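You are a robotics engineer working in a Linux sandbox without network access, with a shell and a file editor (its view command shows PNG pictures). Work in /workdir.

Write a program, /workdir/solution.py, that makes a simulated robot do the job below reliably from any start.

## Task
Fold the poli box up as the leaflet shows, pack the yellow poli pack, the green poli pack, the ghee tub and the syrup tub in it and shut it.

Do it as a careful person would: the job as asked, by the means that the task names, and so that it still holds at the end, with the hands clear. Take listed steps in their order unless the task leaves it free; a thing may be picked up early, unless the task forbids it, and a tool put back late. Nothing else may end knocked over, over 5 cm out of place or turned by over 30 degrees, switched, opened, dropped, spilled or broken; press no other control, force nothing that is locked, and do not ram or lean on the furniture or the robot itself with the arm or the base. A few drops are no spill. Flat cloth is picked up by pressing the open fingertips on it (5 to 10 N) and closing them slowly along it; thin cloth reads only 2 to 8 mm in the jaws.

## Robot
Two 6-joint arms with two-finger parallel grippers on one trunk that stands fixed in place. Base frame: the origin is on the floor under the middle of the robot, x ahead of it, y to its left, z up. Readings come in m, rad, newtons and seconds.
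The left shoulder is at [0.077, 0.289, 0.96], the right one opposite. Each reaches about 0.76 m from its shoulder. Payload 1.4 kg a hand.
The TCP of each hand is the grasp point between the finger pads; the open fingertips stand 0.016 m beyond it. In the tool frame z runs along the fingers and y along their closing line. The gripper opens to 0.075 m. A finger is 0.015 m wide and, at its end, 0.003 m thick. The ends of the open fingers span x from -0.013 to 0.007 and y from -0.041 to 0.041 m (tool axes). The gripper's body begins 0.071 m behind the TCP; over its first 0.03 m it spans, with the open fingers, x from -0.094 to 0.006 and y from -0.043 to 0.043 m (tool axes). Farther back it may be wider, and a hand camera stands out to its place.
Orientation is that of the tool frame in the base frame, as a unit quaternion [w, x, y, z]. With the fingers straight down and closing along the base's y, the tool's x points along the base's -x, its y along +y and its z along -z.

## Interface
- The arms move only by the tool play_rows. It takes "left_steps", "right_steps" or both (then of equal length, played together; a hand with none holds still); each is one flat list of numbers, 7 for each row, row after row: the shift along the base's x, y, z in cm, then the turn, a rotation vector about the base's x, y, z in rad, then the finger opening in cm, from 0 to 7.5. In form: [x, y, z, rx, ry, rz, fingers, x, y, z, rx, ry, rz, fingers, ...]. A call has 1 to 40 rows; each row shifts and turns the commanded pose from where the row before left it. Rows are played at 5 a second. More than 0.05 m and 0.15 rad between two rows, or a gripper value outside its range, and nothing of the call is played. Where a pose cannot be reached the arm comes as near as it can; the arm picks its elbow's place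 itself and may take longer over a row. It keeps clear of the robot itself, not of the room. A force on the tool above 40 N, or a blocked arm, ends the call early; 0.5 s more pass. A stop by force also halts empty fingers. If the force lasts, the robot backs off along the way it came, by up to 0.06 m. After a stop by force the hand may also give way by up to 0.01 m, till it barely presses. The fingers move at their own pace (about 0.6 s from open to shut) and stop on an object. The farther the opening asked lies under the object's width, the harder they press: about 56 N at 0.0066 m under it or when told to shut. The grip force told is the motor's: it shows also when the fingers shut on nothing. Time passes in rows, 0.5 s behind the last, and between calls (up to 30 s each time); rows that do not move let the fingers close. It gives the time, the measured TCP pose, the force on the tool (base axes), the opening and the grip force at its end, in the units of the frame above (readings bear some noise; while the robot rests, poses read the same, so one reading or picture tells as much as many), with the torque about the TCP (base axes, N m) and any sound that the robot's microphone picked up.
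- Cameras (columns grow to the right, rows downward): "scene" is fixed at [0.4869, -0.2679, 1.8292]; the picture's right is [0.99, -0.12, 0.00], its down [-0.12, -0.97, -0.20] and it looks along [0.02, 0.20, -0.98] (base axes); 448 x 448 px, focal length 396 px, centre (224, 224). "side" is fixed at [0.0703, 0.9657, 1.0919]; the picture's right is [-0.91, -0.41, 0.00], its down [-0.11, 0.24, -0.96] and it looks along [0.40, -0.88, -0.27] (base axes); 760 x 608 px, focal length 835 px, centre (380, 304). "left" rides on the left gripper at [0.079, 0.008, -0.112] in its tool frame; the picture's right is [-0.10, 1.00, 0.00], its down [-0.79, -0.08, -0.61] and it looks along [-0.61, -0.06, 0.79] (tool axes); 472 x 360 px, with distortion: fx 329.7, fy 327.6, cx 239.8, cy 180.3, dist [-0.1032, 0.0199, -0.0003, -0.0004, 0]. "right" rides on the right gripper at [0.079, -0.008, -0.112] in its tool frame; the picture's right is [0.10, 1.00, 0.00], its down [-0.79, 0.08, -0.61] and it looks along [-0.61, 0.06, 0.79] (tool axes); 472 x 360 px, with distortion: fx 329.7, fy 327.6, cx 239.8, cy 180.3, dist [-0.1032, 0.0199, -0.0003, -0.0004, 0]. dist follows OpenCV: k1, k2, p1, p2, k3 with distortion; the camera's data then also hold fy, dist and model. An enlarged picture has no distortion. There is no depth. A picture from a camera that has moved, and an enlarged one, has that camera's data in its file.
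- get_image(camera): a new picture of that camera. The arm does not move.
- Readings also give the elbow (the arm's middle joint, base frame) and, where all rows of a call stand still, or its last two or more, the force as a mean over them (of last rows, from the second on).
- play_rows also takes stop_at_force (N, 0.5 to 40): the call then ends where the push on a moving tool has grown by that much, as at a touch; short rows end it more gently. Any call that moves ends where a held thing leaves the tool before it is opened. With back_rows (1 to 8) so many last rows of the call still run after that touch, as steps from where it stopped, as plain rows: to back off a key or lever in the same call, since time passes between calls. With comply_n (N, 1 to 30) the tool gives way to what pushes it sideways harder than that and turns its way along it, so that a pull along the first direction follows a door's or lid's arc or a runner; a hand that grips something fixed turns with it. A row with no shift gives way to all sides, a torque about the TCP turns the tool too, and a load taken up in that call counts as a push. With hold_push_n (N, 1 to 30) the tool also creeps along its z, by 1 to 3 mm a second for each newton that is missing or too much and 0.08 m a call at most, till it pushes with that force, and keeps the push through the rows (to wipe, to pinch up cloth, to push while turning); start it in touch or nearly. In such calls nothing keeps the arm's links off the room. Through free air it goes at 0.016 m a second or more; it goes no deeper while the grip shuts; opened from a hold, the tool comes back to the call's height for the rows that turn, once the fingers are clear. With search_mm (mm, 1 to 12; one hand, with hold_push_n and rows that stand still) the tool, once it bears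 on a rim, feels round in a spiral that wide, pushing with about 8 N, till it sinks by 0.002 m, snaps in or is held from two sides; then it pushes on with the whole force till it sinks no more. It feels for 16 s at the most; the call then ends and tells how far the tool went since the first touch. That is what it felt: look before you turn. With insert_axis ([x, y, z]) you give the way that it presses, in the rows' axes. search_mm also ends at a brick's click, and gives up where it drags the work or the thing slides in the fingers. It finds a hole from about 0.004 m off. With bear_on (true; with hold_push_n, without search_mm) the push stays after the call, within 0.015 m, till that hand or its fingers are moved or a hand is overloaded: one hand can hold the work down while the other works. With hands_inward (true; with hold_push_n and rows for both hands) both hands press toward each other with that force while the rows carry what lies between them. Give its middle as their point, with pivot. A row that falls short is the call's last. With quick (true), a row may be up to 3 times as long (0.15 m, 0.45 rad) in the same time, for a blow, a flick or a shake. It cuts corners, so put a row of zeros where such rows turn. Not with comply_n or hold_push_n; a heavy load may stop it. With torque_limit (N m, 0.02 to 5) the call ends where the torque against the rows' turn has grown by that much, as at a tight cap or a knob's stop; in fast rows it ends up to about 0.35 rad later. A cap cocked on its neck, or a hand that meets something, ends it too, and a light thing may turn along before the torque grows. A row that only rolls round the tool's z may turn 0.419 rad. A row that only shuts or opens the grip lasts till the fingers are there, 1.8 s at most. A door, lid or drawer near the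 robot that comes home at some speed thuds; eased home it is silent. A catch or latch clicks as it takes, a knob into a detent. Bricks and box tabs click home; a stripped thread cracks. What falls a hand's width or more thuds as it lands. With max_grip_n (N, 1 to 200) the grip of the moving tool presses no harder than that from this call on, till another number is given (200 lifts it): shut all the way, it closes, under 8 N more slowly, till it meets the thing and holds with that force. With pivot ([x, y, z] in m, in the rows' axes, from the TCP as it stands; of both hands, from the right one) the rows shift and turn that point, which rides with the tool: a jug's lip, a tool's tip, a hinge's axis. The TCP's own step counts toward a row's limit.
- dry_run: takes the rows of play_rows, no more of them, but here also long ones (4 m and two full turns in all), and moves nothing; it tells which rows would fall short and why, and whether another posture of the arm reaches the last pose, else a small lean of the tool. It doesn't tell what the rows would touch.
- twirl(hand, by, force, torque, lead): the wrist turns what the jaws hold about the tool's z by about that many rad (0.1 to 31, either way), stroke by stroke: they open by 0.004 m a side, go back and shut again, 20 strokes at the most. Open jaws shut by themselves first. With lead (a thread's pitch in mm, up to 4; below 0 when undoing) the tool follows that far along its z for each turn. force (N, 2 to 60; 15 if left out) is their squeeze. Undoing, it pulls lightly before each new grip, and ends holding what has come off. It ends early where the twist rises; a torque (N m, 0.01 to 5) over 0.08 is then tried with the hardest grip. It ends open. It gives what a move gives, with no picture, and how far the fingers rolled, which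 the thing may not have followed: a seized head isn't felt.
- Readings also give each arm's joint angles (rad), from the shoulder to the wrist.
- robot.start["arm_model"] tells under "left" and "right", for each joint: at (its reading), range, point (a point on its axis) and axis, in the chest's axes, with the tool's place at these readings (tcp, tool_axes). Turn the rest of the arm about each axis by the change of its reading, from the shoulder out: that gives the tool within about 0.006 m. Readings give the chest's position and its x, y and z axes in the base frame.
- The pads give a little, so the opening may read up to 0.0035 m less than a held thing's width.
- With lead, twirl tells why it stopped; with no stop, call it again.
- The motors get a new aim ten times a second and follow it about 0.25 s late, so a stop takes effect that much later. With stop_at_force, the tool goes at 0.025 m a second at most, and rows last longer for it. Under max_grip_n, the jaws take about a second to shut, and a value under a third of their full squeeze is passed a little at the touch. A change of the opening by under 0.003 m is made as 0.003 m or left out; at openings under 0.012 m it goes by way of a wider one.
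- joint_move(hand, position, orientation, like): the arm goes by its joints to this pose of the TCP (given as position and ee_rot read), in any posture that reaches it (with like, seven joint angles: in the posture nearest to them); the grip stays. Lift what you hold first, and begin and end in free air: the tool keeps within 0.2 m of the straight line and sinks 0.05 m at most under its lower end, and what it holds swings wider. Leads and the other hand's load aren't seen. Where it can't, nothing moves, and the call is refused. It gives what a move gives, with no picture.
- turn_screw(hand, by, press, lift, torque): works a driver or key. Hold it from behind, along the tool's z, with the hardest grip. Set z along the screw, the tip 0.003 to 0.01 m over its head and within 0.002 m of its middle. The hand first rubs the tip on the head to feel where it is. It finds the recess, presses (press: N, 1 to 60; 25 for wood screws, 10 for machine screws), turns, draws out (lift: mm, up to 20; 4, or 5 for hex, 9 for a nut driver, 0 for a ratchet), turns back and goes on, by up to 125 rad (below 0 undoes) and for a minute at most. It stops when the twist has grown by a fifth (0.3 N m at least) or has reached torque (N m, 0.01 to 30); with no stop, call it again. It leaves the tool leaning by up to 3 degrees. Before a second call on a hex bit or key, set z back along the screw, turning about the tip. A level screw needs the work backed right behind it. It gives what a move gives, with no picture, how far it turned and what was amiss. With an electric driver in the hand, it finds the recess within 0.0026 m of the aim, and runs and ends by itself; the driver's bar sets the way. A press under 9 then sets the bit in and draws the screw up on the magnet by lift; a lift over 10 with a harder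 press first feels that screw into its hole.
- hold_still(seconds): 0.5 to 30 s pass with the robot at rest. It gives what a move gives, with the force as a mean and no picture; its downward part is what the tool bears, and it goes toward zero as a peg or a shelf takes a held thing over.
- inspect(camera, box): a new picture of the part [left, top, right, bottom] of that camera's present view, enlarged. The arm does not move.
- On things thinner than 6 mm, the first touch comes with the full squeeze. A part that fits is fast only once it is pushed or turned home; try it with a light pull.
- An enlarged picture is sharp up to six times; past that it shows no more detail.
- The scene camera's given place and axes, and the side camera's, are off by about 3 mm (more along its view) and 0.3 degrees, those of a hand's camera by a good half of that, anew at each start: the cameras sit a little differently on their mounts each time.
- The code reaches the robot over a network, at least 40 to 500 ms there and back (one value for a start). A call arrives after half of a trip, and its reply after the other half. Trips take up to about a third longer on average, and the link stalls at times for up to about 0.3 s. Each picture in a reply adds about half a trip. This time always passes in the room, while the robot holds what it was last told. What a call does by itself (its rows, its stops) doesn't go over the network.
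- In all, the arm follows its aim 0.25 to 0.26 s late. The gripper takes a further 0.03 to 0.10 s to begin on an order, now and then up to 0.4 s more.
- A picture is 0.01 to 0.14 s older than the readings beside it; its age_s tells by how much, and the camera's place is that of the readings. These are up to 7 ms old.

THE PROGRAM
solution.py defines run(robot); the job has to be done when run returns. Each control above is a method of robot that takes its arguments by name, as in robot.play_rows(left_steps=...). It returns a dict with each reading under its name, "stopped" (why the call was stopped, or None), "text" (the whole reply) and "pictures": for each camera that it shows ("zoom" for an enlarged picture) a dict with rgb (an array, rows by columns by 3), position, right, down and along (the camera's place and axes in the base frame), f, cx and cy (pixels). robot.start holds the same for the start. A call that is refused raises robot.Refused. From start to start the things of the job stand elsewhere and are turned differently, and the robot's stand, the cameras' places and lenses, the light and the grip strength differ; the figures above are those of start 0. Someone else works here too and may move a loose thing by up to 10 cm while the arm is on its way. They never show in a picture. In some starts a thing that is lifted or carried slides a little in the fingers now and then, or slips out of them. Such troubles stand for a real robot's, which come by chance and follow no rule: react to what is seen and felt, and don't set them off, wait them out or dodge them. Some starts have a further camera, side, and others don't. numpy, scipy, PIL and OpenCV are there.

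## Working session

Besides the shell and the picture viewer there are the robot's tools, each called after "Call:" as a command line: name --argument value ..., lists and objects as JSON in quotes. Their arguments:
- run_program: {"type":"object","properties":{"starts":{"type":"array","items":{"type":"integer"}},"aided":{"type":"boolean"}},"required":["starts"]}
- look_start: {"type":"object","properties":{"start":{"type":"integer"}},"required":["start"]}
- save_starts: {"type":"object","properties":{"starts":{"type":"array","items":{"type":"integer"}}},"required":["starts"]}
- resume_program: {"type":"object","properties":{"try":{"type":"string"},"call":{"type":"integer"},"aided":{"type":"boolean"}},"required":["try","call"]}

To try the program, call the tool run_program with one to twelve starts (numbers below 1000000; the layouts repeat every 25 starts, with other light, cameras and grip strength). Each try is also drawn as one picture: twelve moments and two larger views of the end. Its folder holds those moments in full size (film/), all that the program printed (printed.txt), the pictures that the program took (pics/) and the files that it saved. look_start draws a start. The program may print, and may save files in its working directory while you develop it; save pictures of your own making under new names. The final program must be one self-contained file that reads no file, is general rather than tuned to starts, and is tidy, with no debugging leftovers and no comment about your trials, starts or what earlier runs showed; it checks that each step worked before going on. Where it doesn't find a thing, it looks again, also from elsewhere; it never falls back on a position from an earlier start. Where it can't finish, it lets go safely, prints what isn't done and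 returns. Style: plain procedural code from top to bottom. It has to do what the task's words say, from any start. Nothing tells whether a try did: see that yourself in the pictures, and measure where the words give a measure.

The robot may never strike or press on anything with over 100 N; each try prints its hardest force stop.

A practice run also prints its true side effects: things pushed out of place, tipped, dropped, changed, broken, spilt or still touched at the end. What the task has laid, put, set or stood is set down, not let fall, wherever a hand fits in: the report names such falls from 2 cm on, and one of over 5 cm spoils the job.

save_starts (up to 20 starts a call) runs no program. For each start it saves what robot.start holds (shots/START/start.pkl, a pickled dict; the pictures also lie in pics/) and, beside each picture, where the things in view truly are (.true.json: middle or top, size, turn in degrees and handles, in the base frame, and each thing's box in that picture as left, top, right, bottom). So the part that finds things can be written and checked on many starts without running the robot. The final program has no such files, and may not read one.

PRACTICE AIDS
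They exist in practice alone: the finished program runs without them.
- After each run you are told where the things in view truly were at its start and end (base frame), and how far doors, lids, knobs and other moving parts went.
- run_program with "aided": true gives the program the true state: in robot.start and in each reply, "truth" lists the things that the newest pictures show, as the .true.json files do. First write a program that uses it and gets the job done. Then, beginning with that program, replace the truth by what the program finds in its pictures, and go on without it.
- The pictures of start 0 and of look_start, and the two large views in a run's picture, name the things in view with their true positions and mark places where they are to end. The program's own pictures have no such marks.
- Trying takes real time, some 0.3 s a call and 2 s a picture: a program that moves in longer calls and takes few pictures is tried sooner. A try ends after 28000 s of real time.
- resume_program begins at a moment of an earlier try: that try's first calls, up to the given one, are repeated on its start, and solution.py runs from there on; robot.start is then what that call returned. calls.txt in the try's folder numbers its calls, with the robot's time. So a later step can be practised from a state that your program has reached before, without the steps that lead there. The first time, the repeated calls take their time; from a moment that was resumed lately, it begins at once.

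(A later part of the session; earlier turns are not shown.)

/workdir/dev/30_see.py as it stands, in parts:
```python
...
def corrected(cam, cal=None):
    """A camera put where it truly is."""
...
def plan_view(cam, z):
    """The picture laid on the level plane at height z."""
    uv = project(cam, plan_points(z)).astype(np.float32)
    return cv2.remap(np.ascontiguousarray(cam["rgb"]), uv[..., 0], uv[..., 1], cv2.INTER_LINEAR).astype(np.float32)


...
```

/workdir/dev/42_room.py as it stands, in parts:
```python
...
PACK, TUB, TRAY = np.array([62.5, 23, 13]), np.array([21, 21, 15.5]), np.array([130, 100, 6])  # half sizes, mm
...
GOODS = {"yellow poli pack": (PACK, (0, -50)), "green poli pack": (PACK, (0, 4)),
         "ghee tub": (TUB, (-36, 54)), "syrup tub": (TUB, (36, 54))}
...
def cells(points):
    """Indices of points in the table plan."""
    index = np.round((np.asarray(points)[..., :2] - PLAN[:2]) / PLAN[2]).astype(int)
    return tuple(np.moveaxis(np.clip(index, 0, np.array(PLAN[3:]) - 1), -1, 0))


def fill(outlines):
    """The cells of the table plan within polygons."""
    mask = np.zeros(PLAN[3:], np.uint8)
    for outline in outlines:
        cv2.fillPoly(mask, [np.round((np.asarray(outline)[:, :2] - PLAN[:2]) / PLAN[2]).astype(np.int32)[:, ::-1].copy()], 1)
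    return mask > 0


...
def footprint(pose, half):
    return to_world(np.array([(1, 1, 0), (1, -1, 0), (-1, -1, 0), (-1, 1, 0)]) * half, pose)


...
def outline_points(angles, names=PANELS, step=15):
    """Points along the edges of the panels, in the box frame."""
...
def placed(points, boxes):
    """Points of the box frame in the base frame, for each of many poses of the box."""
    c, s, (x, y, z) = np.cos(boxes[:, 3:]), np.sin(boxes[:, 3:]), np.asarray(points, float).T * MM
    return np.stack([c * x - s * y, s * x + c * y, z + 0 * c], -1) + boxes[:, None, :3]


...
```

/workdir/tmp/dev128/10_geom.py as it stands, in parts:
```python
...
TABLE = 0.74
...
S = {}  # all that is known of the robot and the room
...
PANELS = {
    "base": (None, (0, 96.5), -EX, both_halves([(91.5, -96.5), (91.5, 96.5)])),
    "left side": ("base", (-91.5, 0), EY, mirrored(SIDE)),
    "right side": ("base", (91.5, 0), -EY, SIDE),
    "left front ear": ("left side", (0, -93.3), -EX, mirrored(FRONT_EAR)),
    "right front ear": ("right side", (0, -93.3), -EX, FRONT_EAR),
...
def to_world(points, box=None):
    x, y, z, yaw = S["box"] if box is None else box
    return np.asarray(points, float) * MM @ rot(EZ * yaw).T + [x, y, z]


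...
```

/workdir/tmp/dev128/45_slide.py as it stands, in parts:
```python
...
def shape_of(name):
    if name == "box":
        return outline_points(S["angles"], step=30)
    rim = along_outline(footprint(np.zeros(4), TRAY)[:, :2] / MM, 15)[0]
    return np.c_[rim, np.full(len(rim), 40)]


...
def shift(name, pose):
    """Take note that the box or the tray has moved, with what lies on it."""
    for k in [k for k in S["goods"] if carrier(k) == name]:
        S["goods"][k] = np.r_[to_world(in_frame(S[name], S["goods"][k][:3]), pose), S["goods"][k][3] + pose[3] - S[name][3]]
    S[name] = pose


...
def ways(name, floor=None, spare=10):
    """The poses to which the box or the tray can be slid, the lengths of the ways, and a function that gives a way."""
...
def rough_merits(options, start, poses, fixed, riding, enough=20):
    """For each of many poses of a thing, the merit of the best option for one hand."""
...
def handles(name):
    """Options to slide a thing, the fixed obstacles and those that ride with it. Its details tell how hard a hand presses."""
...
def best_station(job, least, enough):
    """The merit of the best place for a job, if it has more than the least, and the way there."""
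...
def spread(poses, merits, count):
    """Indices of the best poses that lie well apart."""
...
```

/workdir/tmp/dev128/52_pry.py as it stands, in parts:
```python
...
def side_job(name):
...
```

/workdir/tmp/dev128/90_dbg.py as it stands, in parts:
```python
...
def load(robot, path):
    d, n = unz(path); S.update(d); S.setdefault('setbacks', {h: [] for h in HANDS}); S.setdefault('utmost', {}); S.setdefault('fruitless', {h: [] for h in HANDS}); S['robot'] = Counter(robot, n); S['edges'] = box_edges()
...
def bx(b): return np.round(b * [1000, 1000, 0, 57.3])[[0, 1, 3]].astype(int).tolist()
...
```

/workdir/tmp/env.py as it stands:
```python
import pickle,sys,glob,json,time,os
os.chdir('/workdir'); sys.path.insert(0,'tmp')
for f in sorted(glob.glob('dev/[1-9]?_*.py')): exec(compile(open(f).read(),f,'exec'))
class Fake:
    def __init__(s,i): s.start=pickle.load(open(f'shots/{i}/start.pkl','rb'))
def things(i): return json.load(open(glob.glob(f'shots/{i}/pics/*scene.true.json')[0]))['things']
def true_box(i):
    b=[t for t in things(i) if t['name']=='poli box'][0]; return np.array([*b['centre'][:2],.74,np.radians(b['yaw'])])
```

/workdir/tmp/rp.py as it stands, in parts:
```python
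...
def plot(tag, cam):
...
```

```bash
cd /workdir; cat > tmp/t12.py <<'E'
exec(open('/workdir/tmp/rp.py').read().split("if __name__")[0])
load(None,'runs/128_start1028/state_163.pkz')
T=S['tray'].copy(); B=S['box'].copy()
trays,lengths,route=ways('tray'); print(len(trays))
outl=placed(shape_of('tray')[::3],trays)[...,:2]; d=np.linalg.norm(outl-[.42,.08],axis=-1).min(1)
o,st,fx,rd=handles('tray'); 
for k in spread(trays,d,10): print(bx(trays[k]),'%.3f %.2f'%(d[k],lengths[k]),rough_merits(o,st,trays[k][None],fx,rd), route(trays[k]) is not None)
print('now',d[lengths.argmin()])
G=dict(S['goods']); shift('tray',T+[3,0,0,0])
t=time.time(); m,path=best_station(side_job('left side'),-np.inf,42); print(m,None if path is None else [bx(p) for p in path],time.time()-t)
shift('tray',T); ims=[plot('now',corrected(S['scene']))]
if path is not None: S['box']=path[-1]; ims.append(plot('goal',corrected(S['scene'])))
cv2.imwrite('tmp/a.png',np.hstack(ims)[...,::-1])
E
OMP_NUM_THREADS=1 python3 tmp/t12.py
```

```text
377
[752, -230, -136] 0.354 1.18 [3.7] False
[752, -230, 44] 0.354 0.23 [6.2] True
[752, -230, 224] 0.354 1.18 [3.7] True
[732, -230, -46] 0.310 0.66 [-6.4] False
[732, -230, 134] 0.310 0.58 [-2.7] True
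[752, -210, -36] 0.309 0.66 [2.2] False
[752, -210, 144] 0.309 0.60 [-1.8] True
[712, -190, -136] 0.298 1.08 [3.7] False
[712, -190, 44] 0.298 0.13 [6.2] True
[712, -190, 224] 0.298 1.08 [3.7] True
now 0.2128713588933714
8.0023259350401 [[401, 190, 32], [421, 170, 42], [441, 150, 52], [461, 130, 62], [481, 110, 72], [501, 90, 82], [521, 70, 92], [521, 50, 102], [501, 30, 112]] 4.587566375732422
```

View /workdir/tmp/a.png

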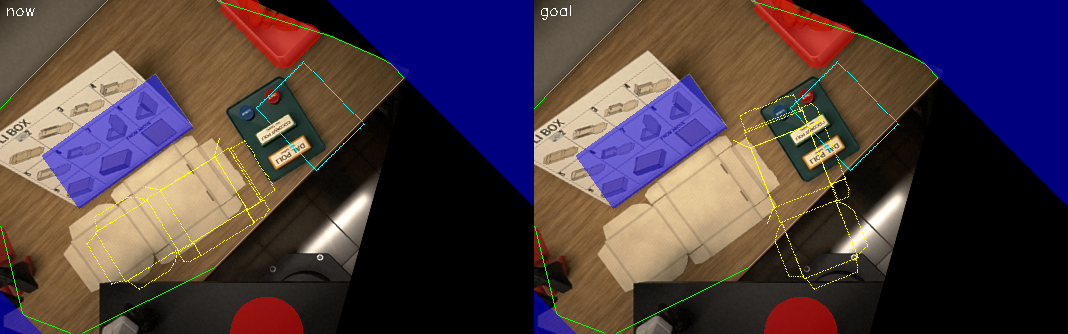

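```bash
cd /workdir; cat > tmp/t13.py <<'E'
exec(open('/workdir/tmp/rp.py').read().split("if __name__")[0])
ims=[]
for r in sorted(glob.glob('runs/12[148]_*'),key=lambda r:(int(r[-4:])%25)):
    st=re.findall(r'@(\d+) ',open(r+'/log.txt').read())
    load(None,f'{r}/state_{st[0]}.pkz'); cam=corrected(S['scene'])
    view=ndimage.gaussian_filter(plan_view(cam,TABLE),(1,1,0))+4; tint=np.log(view[...,::2]/view[...,1:2]); paper=S['paper']['scene']
    m=fill([footprint(S['tray'],TRAY-5)])&~fill([footprint(p,GOODS[k][0]+12) for k,p in S['goods'].items()])&(view.max(2)>5)
    blank=fill([to_world(np.c_[panel[3], np.zeros(len(panel[3]))]) for panel in PANELS.values()])
    ring=ndimage.binary_dilation(blank,iterations=12)&~ndimage.binary_dilation(blank,iterations=3)&(view.max(2)>5)
    wood=np.median(tint[ring & (tint[..., 0] - tint[..., 1] > np.log(paper[0] / paper[2]) + 0.12)], 0)
    print(r[-4:],'%.2f %.2f p%.2f w%.2f |'%(*np.percentile(tint[m][:,0],[50,90]),np.log(paper[0]/paper[1]),wood[0]),end=' ')
    if int(r[-4:])<1011: continue
    im=plot(r[-4:],cam)[::-1,::-1].copy()
    for n in st[1:]:
        load(None,f'{r}/state_{n}.pkz')
        im[cells(to_world(outline_points(S['angles'],step=9)))]=(255,255,0)
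    ims.append(cv2.resize(im[::-1,::-1],(320,200),interpolation=cv2.INTER_AREA))
cv2.imwrite('tmp/a.png',np.vstack([np.hstack(ims[i:i+5]) for i in range(0,25,5)])[...,::-1])
E
OMP_NUM_THREADS=1 python3 tmp/t13.py
```

```text
1025 -0.24 -0.18 p0.00 w0.24 | 1000 -0.23 -0.19 p0.09 w0.22 | 1026 -0.45 -0.34 p0.03 w0.17 | 1001 -0.40 -0.24 p0.11 w0.24 | 1027 -0.29 -0.21 p0.07 w0.23 | 1002 -0.33 -0.25 p0.04 w0.20 | 1028 -0.36 -0.22 p0.16 w0.28 | 1003 -0.40 -0.30 p0.08 w0.23 | 1004 -0.45 -0.30 p0.08 w0.21 | 1029 -0.40 -0.25 p0.11 w0.24 | 1030 -0.33 -0.24 p0.09 w0.23 | 1005 -0.52 0.03 p0.07 w0.22 | 1031 -0.29 -0.19 p0.04 w0.30 | 1006 -0.36 -0.26 p0.07 w0.21 | 1032 -0.31 -0.26 p0.08 w0.24 | 1007 -0.46 -0.34 p0.08 w0.23 | 1008 -0.25 -0.18 p0.16 w0.31 | 1033 -0.63 0.06 p0.04 w0.22 | 1034 -0.23 -0.16 p0.14 w0.26 | 1009 -0.33 -0.24 p0.06 w0.22 | 1035 -0.39 -0.33 p0.01 w0.17 | 1010 -0.37 -0.27 p0.13 w0.27 | 1011 -0.33 -0.22 p0.10 w0.23 | 1012 -0.33 -0.29 p0.08 w0.25 | 1013 -0.36 0.04 p0.17 w0.30 | 1014 -0.25 -0.20 p0.11 w0.24 | 1015 -0.41 -0.29 p0.10 w0.23 | 1016 -0.35 -0.24 p0.21 w0.30 | 1017 -0.28 -0.17 p0.12 w0.29 | 1018 -0.53 -0.23 p0.07 w0.20 | 1019 -0.36 -0.26 p0.12 w0.26 | 1020 -0.43 -0.31 p0.01 w0.16 | 1021 -0.31 -0.23 p0.16 w0.29 | 1022 -0.38 -0.28 p0.07 w0.22 | 1023 -0.62 0.03 p0.05 w0.19 | 1024 -0.47 -0.09 p0.10 w0.24 | 
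```

View /workdir/tmp/a.png

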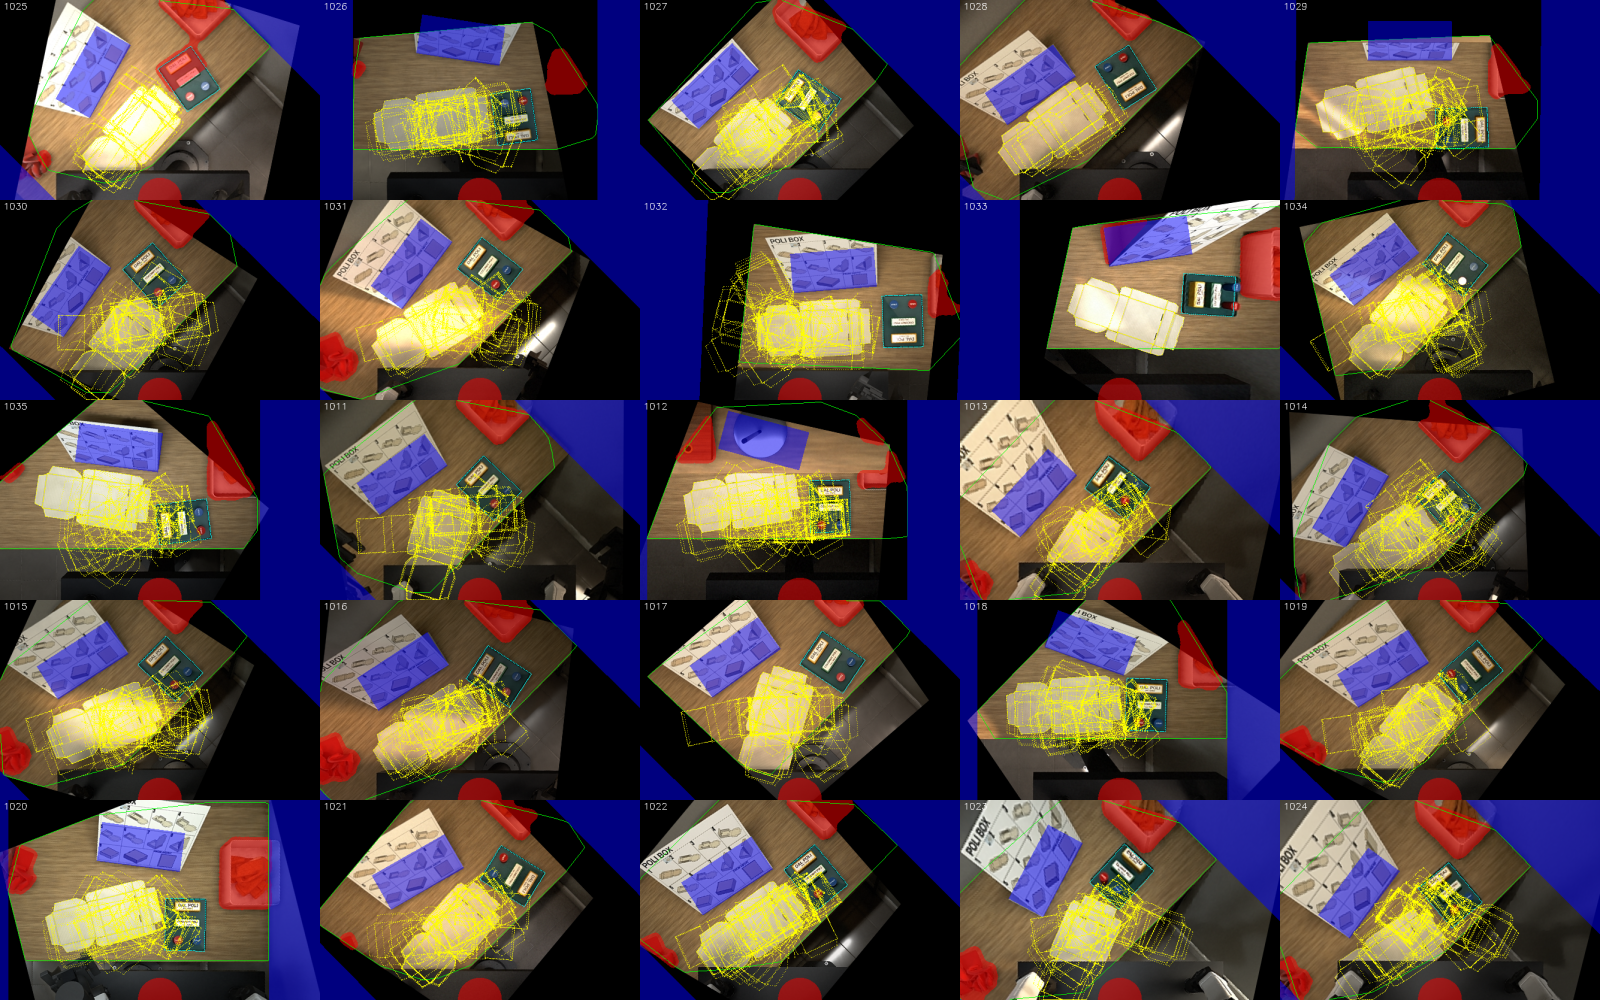

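```bash
cd /workdir; wc -l dev/*.py; cat dev/42_room.py; cat dev/70_run.py
```

```text
   155 dev/10_geom.py
   227 dev/20_arm.py
   251 dev/25_plan.py
   136 dev/30_see.py
   150 dev/40_cal.py
   229 dev/42_room.py
   316 dev/44_track.py
   287 dev/45_slide.py
   128 dev/50_fold.py
   109 dev/52_pry.py
   199 dev/55_fold2.py
    95 dev/57_lid.py
   172 dev/60_pack.py
   140 dev/65_shut.py
    55 dev/70_run.py
   117 dev/90_dbg.py
    41 dev/base0.py
    20 dev/kin.py
     2 dev/outline.py
  2829 total


# ---------------------------------------------------------------- the room

LEAFLET = np.array([0.21, 0.185, 0.258])  # half its width, and how far back and up its sheet slopes
PACK, TUB, TRAY = np.array([62.5, 23, 13]), np.array([21, 21, 15.5]), np.array([130, 100, 6])  # half sizes, mm
LABEL = np.array([5.5, 5.0])  # the border about a pack's label
# in the order of packing: half size and place in the box
GOODS = {"yellow poli pack": (PACK, (0, -50)), "green poli pack": (PACK, (0, 4)),
         "ghee tub": (TUB, (-36, 54)), "syrup tub": (TUB, (36, 54))}


def robot_mask(cam):
    """What the robot covers in a picture of the scene camera."""
    mask = np.zeros(cam["rgb"].shape[:2], np.uint8)
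    paint(mask, cam, np.array([(x, y, z) for x in (-0.06, 0.18) for y in (-0.44, 0.44) for z in (0.779, 0.9)]))
    for hand in HANDS:
        for middle, radius in zip(balls(hand, joints(hand), gap(hand)), RADII):
            size = (radius + 0.012 + 0.01 * (radius > 0.04)) * cam["f"] / ((middle - cam["position"]) @ cam["axes"][:, 2])
            cv2.circle(mask, project(cam, middle).round().astype(int).tolist(), int(size) + 1, 1, -1)
    return mask > 0


def cells(points):
    """Indices of points in the table plan."""
    index = np.round((np.asarray(points)[..., :2] - PLAN[:2]) / PLAN[2]).astype(int)
    return tuple(np.moveaxis(np.clip(index, 0, np.array(PLAN[3:]) - 1), -1, 0))


def fill(outlines):
    """The cells of the table plan within polygons."""
    mask = np.zeros(PLAN[3:], np.uint8)
    for outline in outlines:
        cv2.fillPoly(mask, [np.round((np.asarray(outline)[:, :2] - PLAN[:2]) / PLAN[2]).astype(np.int32)[:, ::-1].copy()], 1)
    return mask > 0


def hull(mask):
    return cv2.convexHull((np.argwhere(mask) * PLAN[2] + PLAN[:2]).astype(np.float32))[:, 0]


def largest(mask):
    labels = ndimage.label(mask)[0]
    return mask & (labels == np.argmax(np.r_[0, np.bincount(labels.ravel())[1:]]))


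def distances(mask):
    """How far (mm) each cell of the plan is from the marked ones."""
    return np.minimum(cv2.distanceTransform(np.uint8(~mask), cv2.DIST_L2, 5), 300) * PLAN[2] / MM


def rectangle(mask):
    """The pose of the least rectangle about cells of the plan, with its x along its length."""
    middle, size, degrees = cv2.minAreaRect(hull(mask))
    return np.array([*middle, S["box"][2], np.radians(degrees + 90 * (size[1] > size[0]))])


def footprint(pose, half):
    return to_world(np.array([(1, 1, 0), (1, -1, 0), (-1, -1, 0), (-1, 1, 0)]) * half, pose)


def solid(pose, half):
    return block(pose[:3] + EZ * half[2] * MM, rot(EZ * pose[3]), half * MM)


def tray_solid():
    return solid(S["tray"], TRAY + [0, 0, 12])


def in_frame(pose, points):
    """Points (mm) in the frame of a thing."""
    return (points - pose[:3]) @ rot(EZ * pose[3]) / MM


def carrier(name):
    """What one of the goods lies on: the box, the tray or the table."""
    for thing, half in (("box", [90, 95]), ("tray", TRAY[:2])):
        if (np.abs(in_frame(S[thing], S["goods"][name][:3])[:2]) < half).all():
            return thing
    return "table"


def find_leaflet(cams, blank):
    """The middle of the foot of the leaflet's sheet and the way it faces, or None."""
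    def rim(out):
        u, v = np.linspace(-0.95, 0.95, 14), np.linspace(0.05, 0.7, 6)
        sides = [np.c_[0 * v + sign * (1 + out), v, v] for sign in (-1, 1)]
        return np.vstack([np.c_[u, 0 * u - out, 0 * u + max(0, -out)], *sides]) * LEAFLET

    u, v = (g.ravel() for g in np.meshgrid(np.linspace(-0.8, 0.8, 6), [0.2, 0.45, 0.7]))
    inner, outer = np.vstack([rim(-0.025), rim(-0.06), np.c_[u, v, v] * LEAFLET]), np.vstack([rim(0.03), rim(0.12)])
    maps, corners = [], np.array([(*point, TABLE) for point in hull(blank)])
    for cam in cams:
        rgb = cam["rgb"].astype(np.float32) / np.float32(S["paper"][cam.get("hand", "scene")])
        white = (rgb[..., 2] > 0.9 * rgb[..., 0]) & (rgb.min(2) > 0.55)
        white = ndimage.gaussian_filter(ndimage.binary_closing(white, iterations=2) * 2.0 - 1, 1.2)
        own = np.zeros(white.shape, np.uint8)
        paint(own, cam, corners)
        maps.append(np.where(cam["hidden"], 0, np.where(own, -1, white)).astype(np.float32))

    def score(poses):
        return sum(sign * np.nansum(probe(white, cam, placed(points / MM, poses)), 1)
                   for cam, white in zip(cams, maps) for sign, points in ((1, inner), (-1, outer)))

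    poses = np.mgrid[0.25:1.0:0.02, -0.5:0.8:0.02, 0:1, -2.2:0.3:0.08].reshape(4, -1).T + [0, 0, TABLE, 0]
    for step in (0.005, 0.002, 0.002, 0):
        scores = np.concatenate([score(part) for part in np.array_split(poses, len(poses) // 2000 + 1)])
        best = poses[scores.argmax()]
        poses = best + np.mgrid[-3:4, -3:4, 0:1, -3:4].reshape(4, -1).T * step * np.array([1, 1, 0, 4])
    return best if scores.max() > 50 else None


def front_edge(table, seen):
    """The line before the robot where the cells that look like table begin: its normal, and how far off it is."""
    points, table, best = plan_points(0)[seen], table[seen], (-np.inf, EX, 0)
    for degrees in np.arange(-65, 65, 0.5):
        inward = turn(EZ, degrees) @ EX
        on, off = (np.cumsum(np.histogram((points[part] @ inward).clip(-0.1), 250, (-0.1, 0.4))[0]) for part in (table, ~table))
        steps = (on - off)[30:] - 2 * (on - off)[15:-15] + (on - off)[:-30] - on[:-30]
        best = max(best, (steps.max(), inward, 0.002 * (steps.argmax() + 16) - 0.1), key=lambda entry: entry[0])
    return best[1], best[2] + 0.004


def read_room(cams, close_ups=(), back_views=()):
    """Where the table is and what stands on it, from scene pictures of the flat blank; hand pictures fill in what those miss."""
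    blank = fill([to_world(np.c_[panel[3], np.zeros(len(panel[3]))]) for panel in PANELS.values()])
    view, seen, overlooked = np.zeros((*PLAN[3:], 3)), fill([]), fill([])
    for cam in [*cams[::-1], *close_ups]:
        new = ~seen & (plan_view(dict(cam, rgb=~cam["hidden"] * np.float32(1)), TABLE) > 0.99)
        if "hand" in cam:
            new &= plan_points(0)[..., 0] > 0.3
            view[new] = plan_view(cam, TABLE)[new] * S["paper"]["scene"] / S["paper"][cam["hand"]]
        else:
            view[new], overlooked = plan_view(cam, TABLE)[new], overlooked | new
        seen |= new
    view = ndimage.gaussian_filter(view, (1, 1, 0)) + 4
    paper = S["paper"]["scene"] = np.median(view[blank & seen], 0)
    tint = np.log(view[..., ::2] / view[..., 1:2])
    ring = ndimage.binary_dilation(blank, iterations=12) & ~ndimage.binary_dilation(blank, iterations=3) & seen
    wood = np.median(tint[ring & (tint[..., 0] - tint[..., 1] > np.log(paper[0] / paper[2]) + 0.12)], 0)
    sunlit = (view[..., 0] > 240) & (view[..., 2] < 0.8 * view[..., 0]) & (view[..., 1] > 0.7 * view[..., 0])
    table = seen & ((np.abs(tint - wood) < [0.11, 0.13]).all(-1) & (view[..., 1] > 0.22 * paper[1]) | sunlit)
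    table = ndimage.binary_opening(table | ndimage.binary_dilation(blank, iterations=2), iterations=2)
    labels = ndimage.label(table)[0]
    table &= np.bincount(labels.ravel(), overlooked.ravel())[labels] > 2500
    sure = table & ~ndimage.binary_dilation(blank, iterations=3) | ndimage.binary_erosion(blank, iterations=12)
    teal = seen & (distances(fill([hull(sure)])) < 60) & (tint[..., 0] - np.log(paper[0] / paper[1]) < -0.3)
    S["tray"] = rectangle(teal & ndimage.binary_fill_holes(largest(ndimage.binary_closing(teal, iterations=3))))
    known = [footprint(S["tray"], TRAY)]
    inward, edge = front_edge(table, overlooked & ~ndimage.binary_dilation(blank | fill(known), iterations=3))
    outline = hull((sure | fill([footprint(S["tray"], TRAY - 10)])) & (plan_points(0) @ inward > edge))
    top = fill([outline])
    things, faint = (ndimage.binary_opening(top & seen & ~table & (np.abs(tint - wood) > limit).any(-1), iterations=4)
                     for limit in (0.2, 0.11))
    leaflet = find_leaflet([*cams, *back_views], blank)
    if leaflet is not None:
        foot, M = leaflet[:3], rot(EZ * leaflet[3])
        A, b = block(foot + M @ (LEAFLET * [0, 0.5, 0.5]), M, LEAFLET * [1, 0.55, 0.53])
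        face = M @ unit([0, -LEAFLET[2], LEAFLET[1]])
        S["room"]["leaflet"] = np.vstack([A, face]), np.r_[b, face @ foot + 0.005]
        sheet = foot + np.array([(1, 0, 0), (1, 1, 1), (-1, 1, 1), (-1, 0, 0)]) * LEAFLET @ M.T
        eye = cams[0]["position"]
        known.append(eye + (sheet - eye) * (eye[2] - TABLE) / (eye[2] - sheet[:, 2:]))
    unknown = ~ndimage.binary_dilation(fill(known), iterations=8)
    things = ndimage.binary_propagation(ndimage.binary_opening(things & unknown, iterations=5), mask=faint & unknown)
    trunk = np.linalg.norm(plan_points(0), axis=-1) < 0.11
    things = distances(distances(things) > 45) > 30  # gaps are closed, and a rim is added where the table's colour is mirrored
    S["clutter"], S["top"], S["inward"] = distances(things | trunk), distances(~top), inward
    for hand, way in zip(HANDS, np.outer([1, -1], cross(EZ, inward))):  # beyond the table's ends there may be a wall
        S["room"][hand] = -way[None], np.array([-max(S["feet"][hand][0] @ way + 0.2, (outline @ way[:2]).max())])


def look_over(place, distances, count):
    """Hand pictures of a part of the table which the scene camera may not take in."""
    hand, pictures = HANDS[int(place[1] < 0)], []
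    for pose in viewpoints(hand, place, distances, count, 0.3):
        travel(hand, pose, 130)
        pictures.append(corrected(hand_picture(hand)))
    park(hand)
    return pictures


def outline_points(angles, names=PANELS, step=15):
    """Points along the edges of the panels, in the box frame."""
    frames, points = panel_frames(angles), []
    for name in names:
        flat = np.vstack([along_outline(PANELS[name][3], step)[0], PANELS[name][3]])
        points.append(np.c_[flat, np.full(len(flat), CARD / 2)] @ frames[name][0].T + frames[name][1])
    return np.vstack(points)


def swept(states):
    return np.vstack([outline_points({**S["angles"], **state}, step=25) for state in states])


def placed(points, boxes):
    """Points of the box frame in the base frame, for each of many poses of the box."""
    c, s, (x, y, z) = np.cos(boxes[:, 3:]), np.sin(boxes[:, 3:]), np.asarray(points, float).T * MM
    return np.stack([c * x - s * y, s * x + c * y, z + 0 * c], -1) + boxes[:, None, :3]


def floor_room(name):
    """How far each cell of the plan is from what lies on the table, other than this thing and its load."""
    outlines = [footprint(pose, GOODS[k][0]) for k, pose in S["goods"].items() if carrier(k) == "table"]
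    if name != "tray":
        outlines.append(footprint(S["tray"], TRAY))
    else:
        lows = [to_world(points[points[:, 2] < 45]) for points in (outline_points(S["angles"], [panel], 5) for panel in PANELS)]
        outlines += [cv2.convexHull(low[:, :2].astype(np.float32))[:, 0] for low in lows if len(low)]
    return distances(fill(outlines))


def footing(name, poses, shapes=()):
    """How well the table bears the box or the tray at many poses: 10 is safe. A tipped box bears on the wall that is down."""
    def inside(*points):
        return S["top"][cells(placed([(*point, 0) for point in points], poses))].min(1)

    x, y = (80, 85) if name == "box" else (105, 75)
    margins = [inside((x, y), (x, -y), (-x, y), (-x, -y)) + 6, (inside((0, 80 * (name == "box"))) - 20) / 3]
    return np.min(margins + [inside((0, 185 * np.sign(shape["base"]))) / 2 for shape in shapes if "base" in shape], 0)


def elbow_room(name, poses, points, floor=None, shapes=()):
    """How far (mm) points of the box or the tray keep from all else, and no more than its footing, at many poses."""
    world, floor = placed(points, poses), floor_room(name) if floor is None else floor
    gaps = [floor[cells(world[:, points[:, 2] < 45])].min(1), S["clutter"][cells(world[:, points[:, 2] < 120])].min(1),
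            footing(name, poses, shapes)]
    gaps += [(A @ world.swapaxes(1, 2) - b[:, None]).max(1).min(1) / MM for A, b in (SHELF, *S["room"].values())]
    return np.min(gaps, 0)


# ---------------------------------------------------------------- the job

def survey():
    """Find the blank, the tray, the goods and what else is on the table, and calibrate the arms and cameras."""
    first = camera_of(S["robot"].start["pictures"]["scene"])
    cams = [dict(first, hidden=robot_mask(first))]
    S["flat edges"], S["edges"] = flat_edges(), box_edges()
    retract()
    for _ in range(4):
        S["scene"] = scene_picture()
        cams.append(S["scene"])
        S["box"] = find_blank(corrected(S["scene"]), TABLE)[0]
        read_room(cams)
        try:
            if calibrate(scene_picture(surroundings("box", 0.01))):
                break
        except Setback as reason:
            print("setback:", reason)
            let_go()
        cams = []
    else:
        raise Trouble("the flat blank cannot be measured")
    inward, along_table = np.r_[S["inward"], 0], np.r_[cross(EZ, S["inward"]), 0]
    past_tray = look_over(S["tray"] + 0.2 * along_table * np.sign((S["tray"] - S["box"]) @ along_table), (0.36, 0.5), 3)
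    read_room([corrected(cam) for cam in cams], past_tray, look_over(S["box"] + 0.26 * inward, (0.45, 0.55), 3))
    look_at("tray")
    S["home"] = S["tray"]
    cam = corrected(scene_picture(surroundings("tray", 0.01)))
    for name in GOODS:
        S["goods"][name] = S["tray"] + [0, 0, 0.004, 0]
        if not measure(name, cam, 0.13, 90):
            look_at(name)


STEPS = {"look round": survey, "fold up the sides": fold_sides, "fold in the ears": fold_ears, "lock the front wall": fold_front,
         "fold the lid": fold_lid, "pack the goods": pack_goods, "shut the box": shut_box}


def run(robot):
    begin(robot)
    left = list(STEPS)
    try:
        while left:
            STEPS[left[0]]()
            left.pop(0)
    except (Trouble, Setback, robot.Refused) as reason:
        print("Stopped, as", reason, "- not done:", ", ".join(left))
    try:
        let_go()
        if "home" in S:
            tray_home()
    except (Trouble, Setback, robot.Refused) as reason:
        print("Not tidied up:", reason)
```

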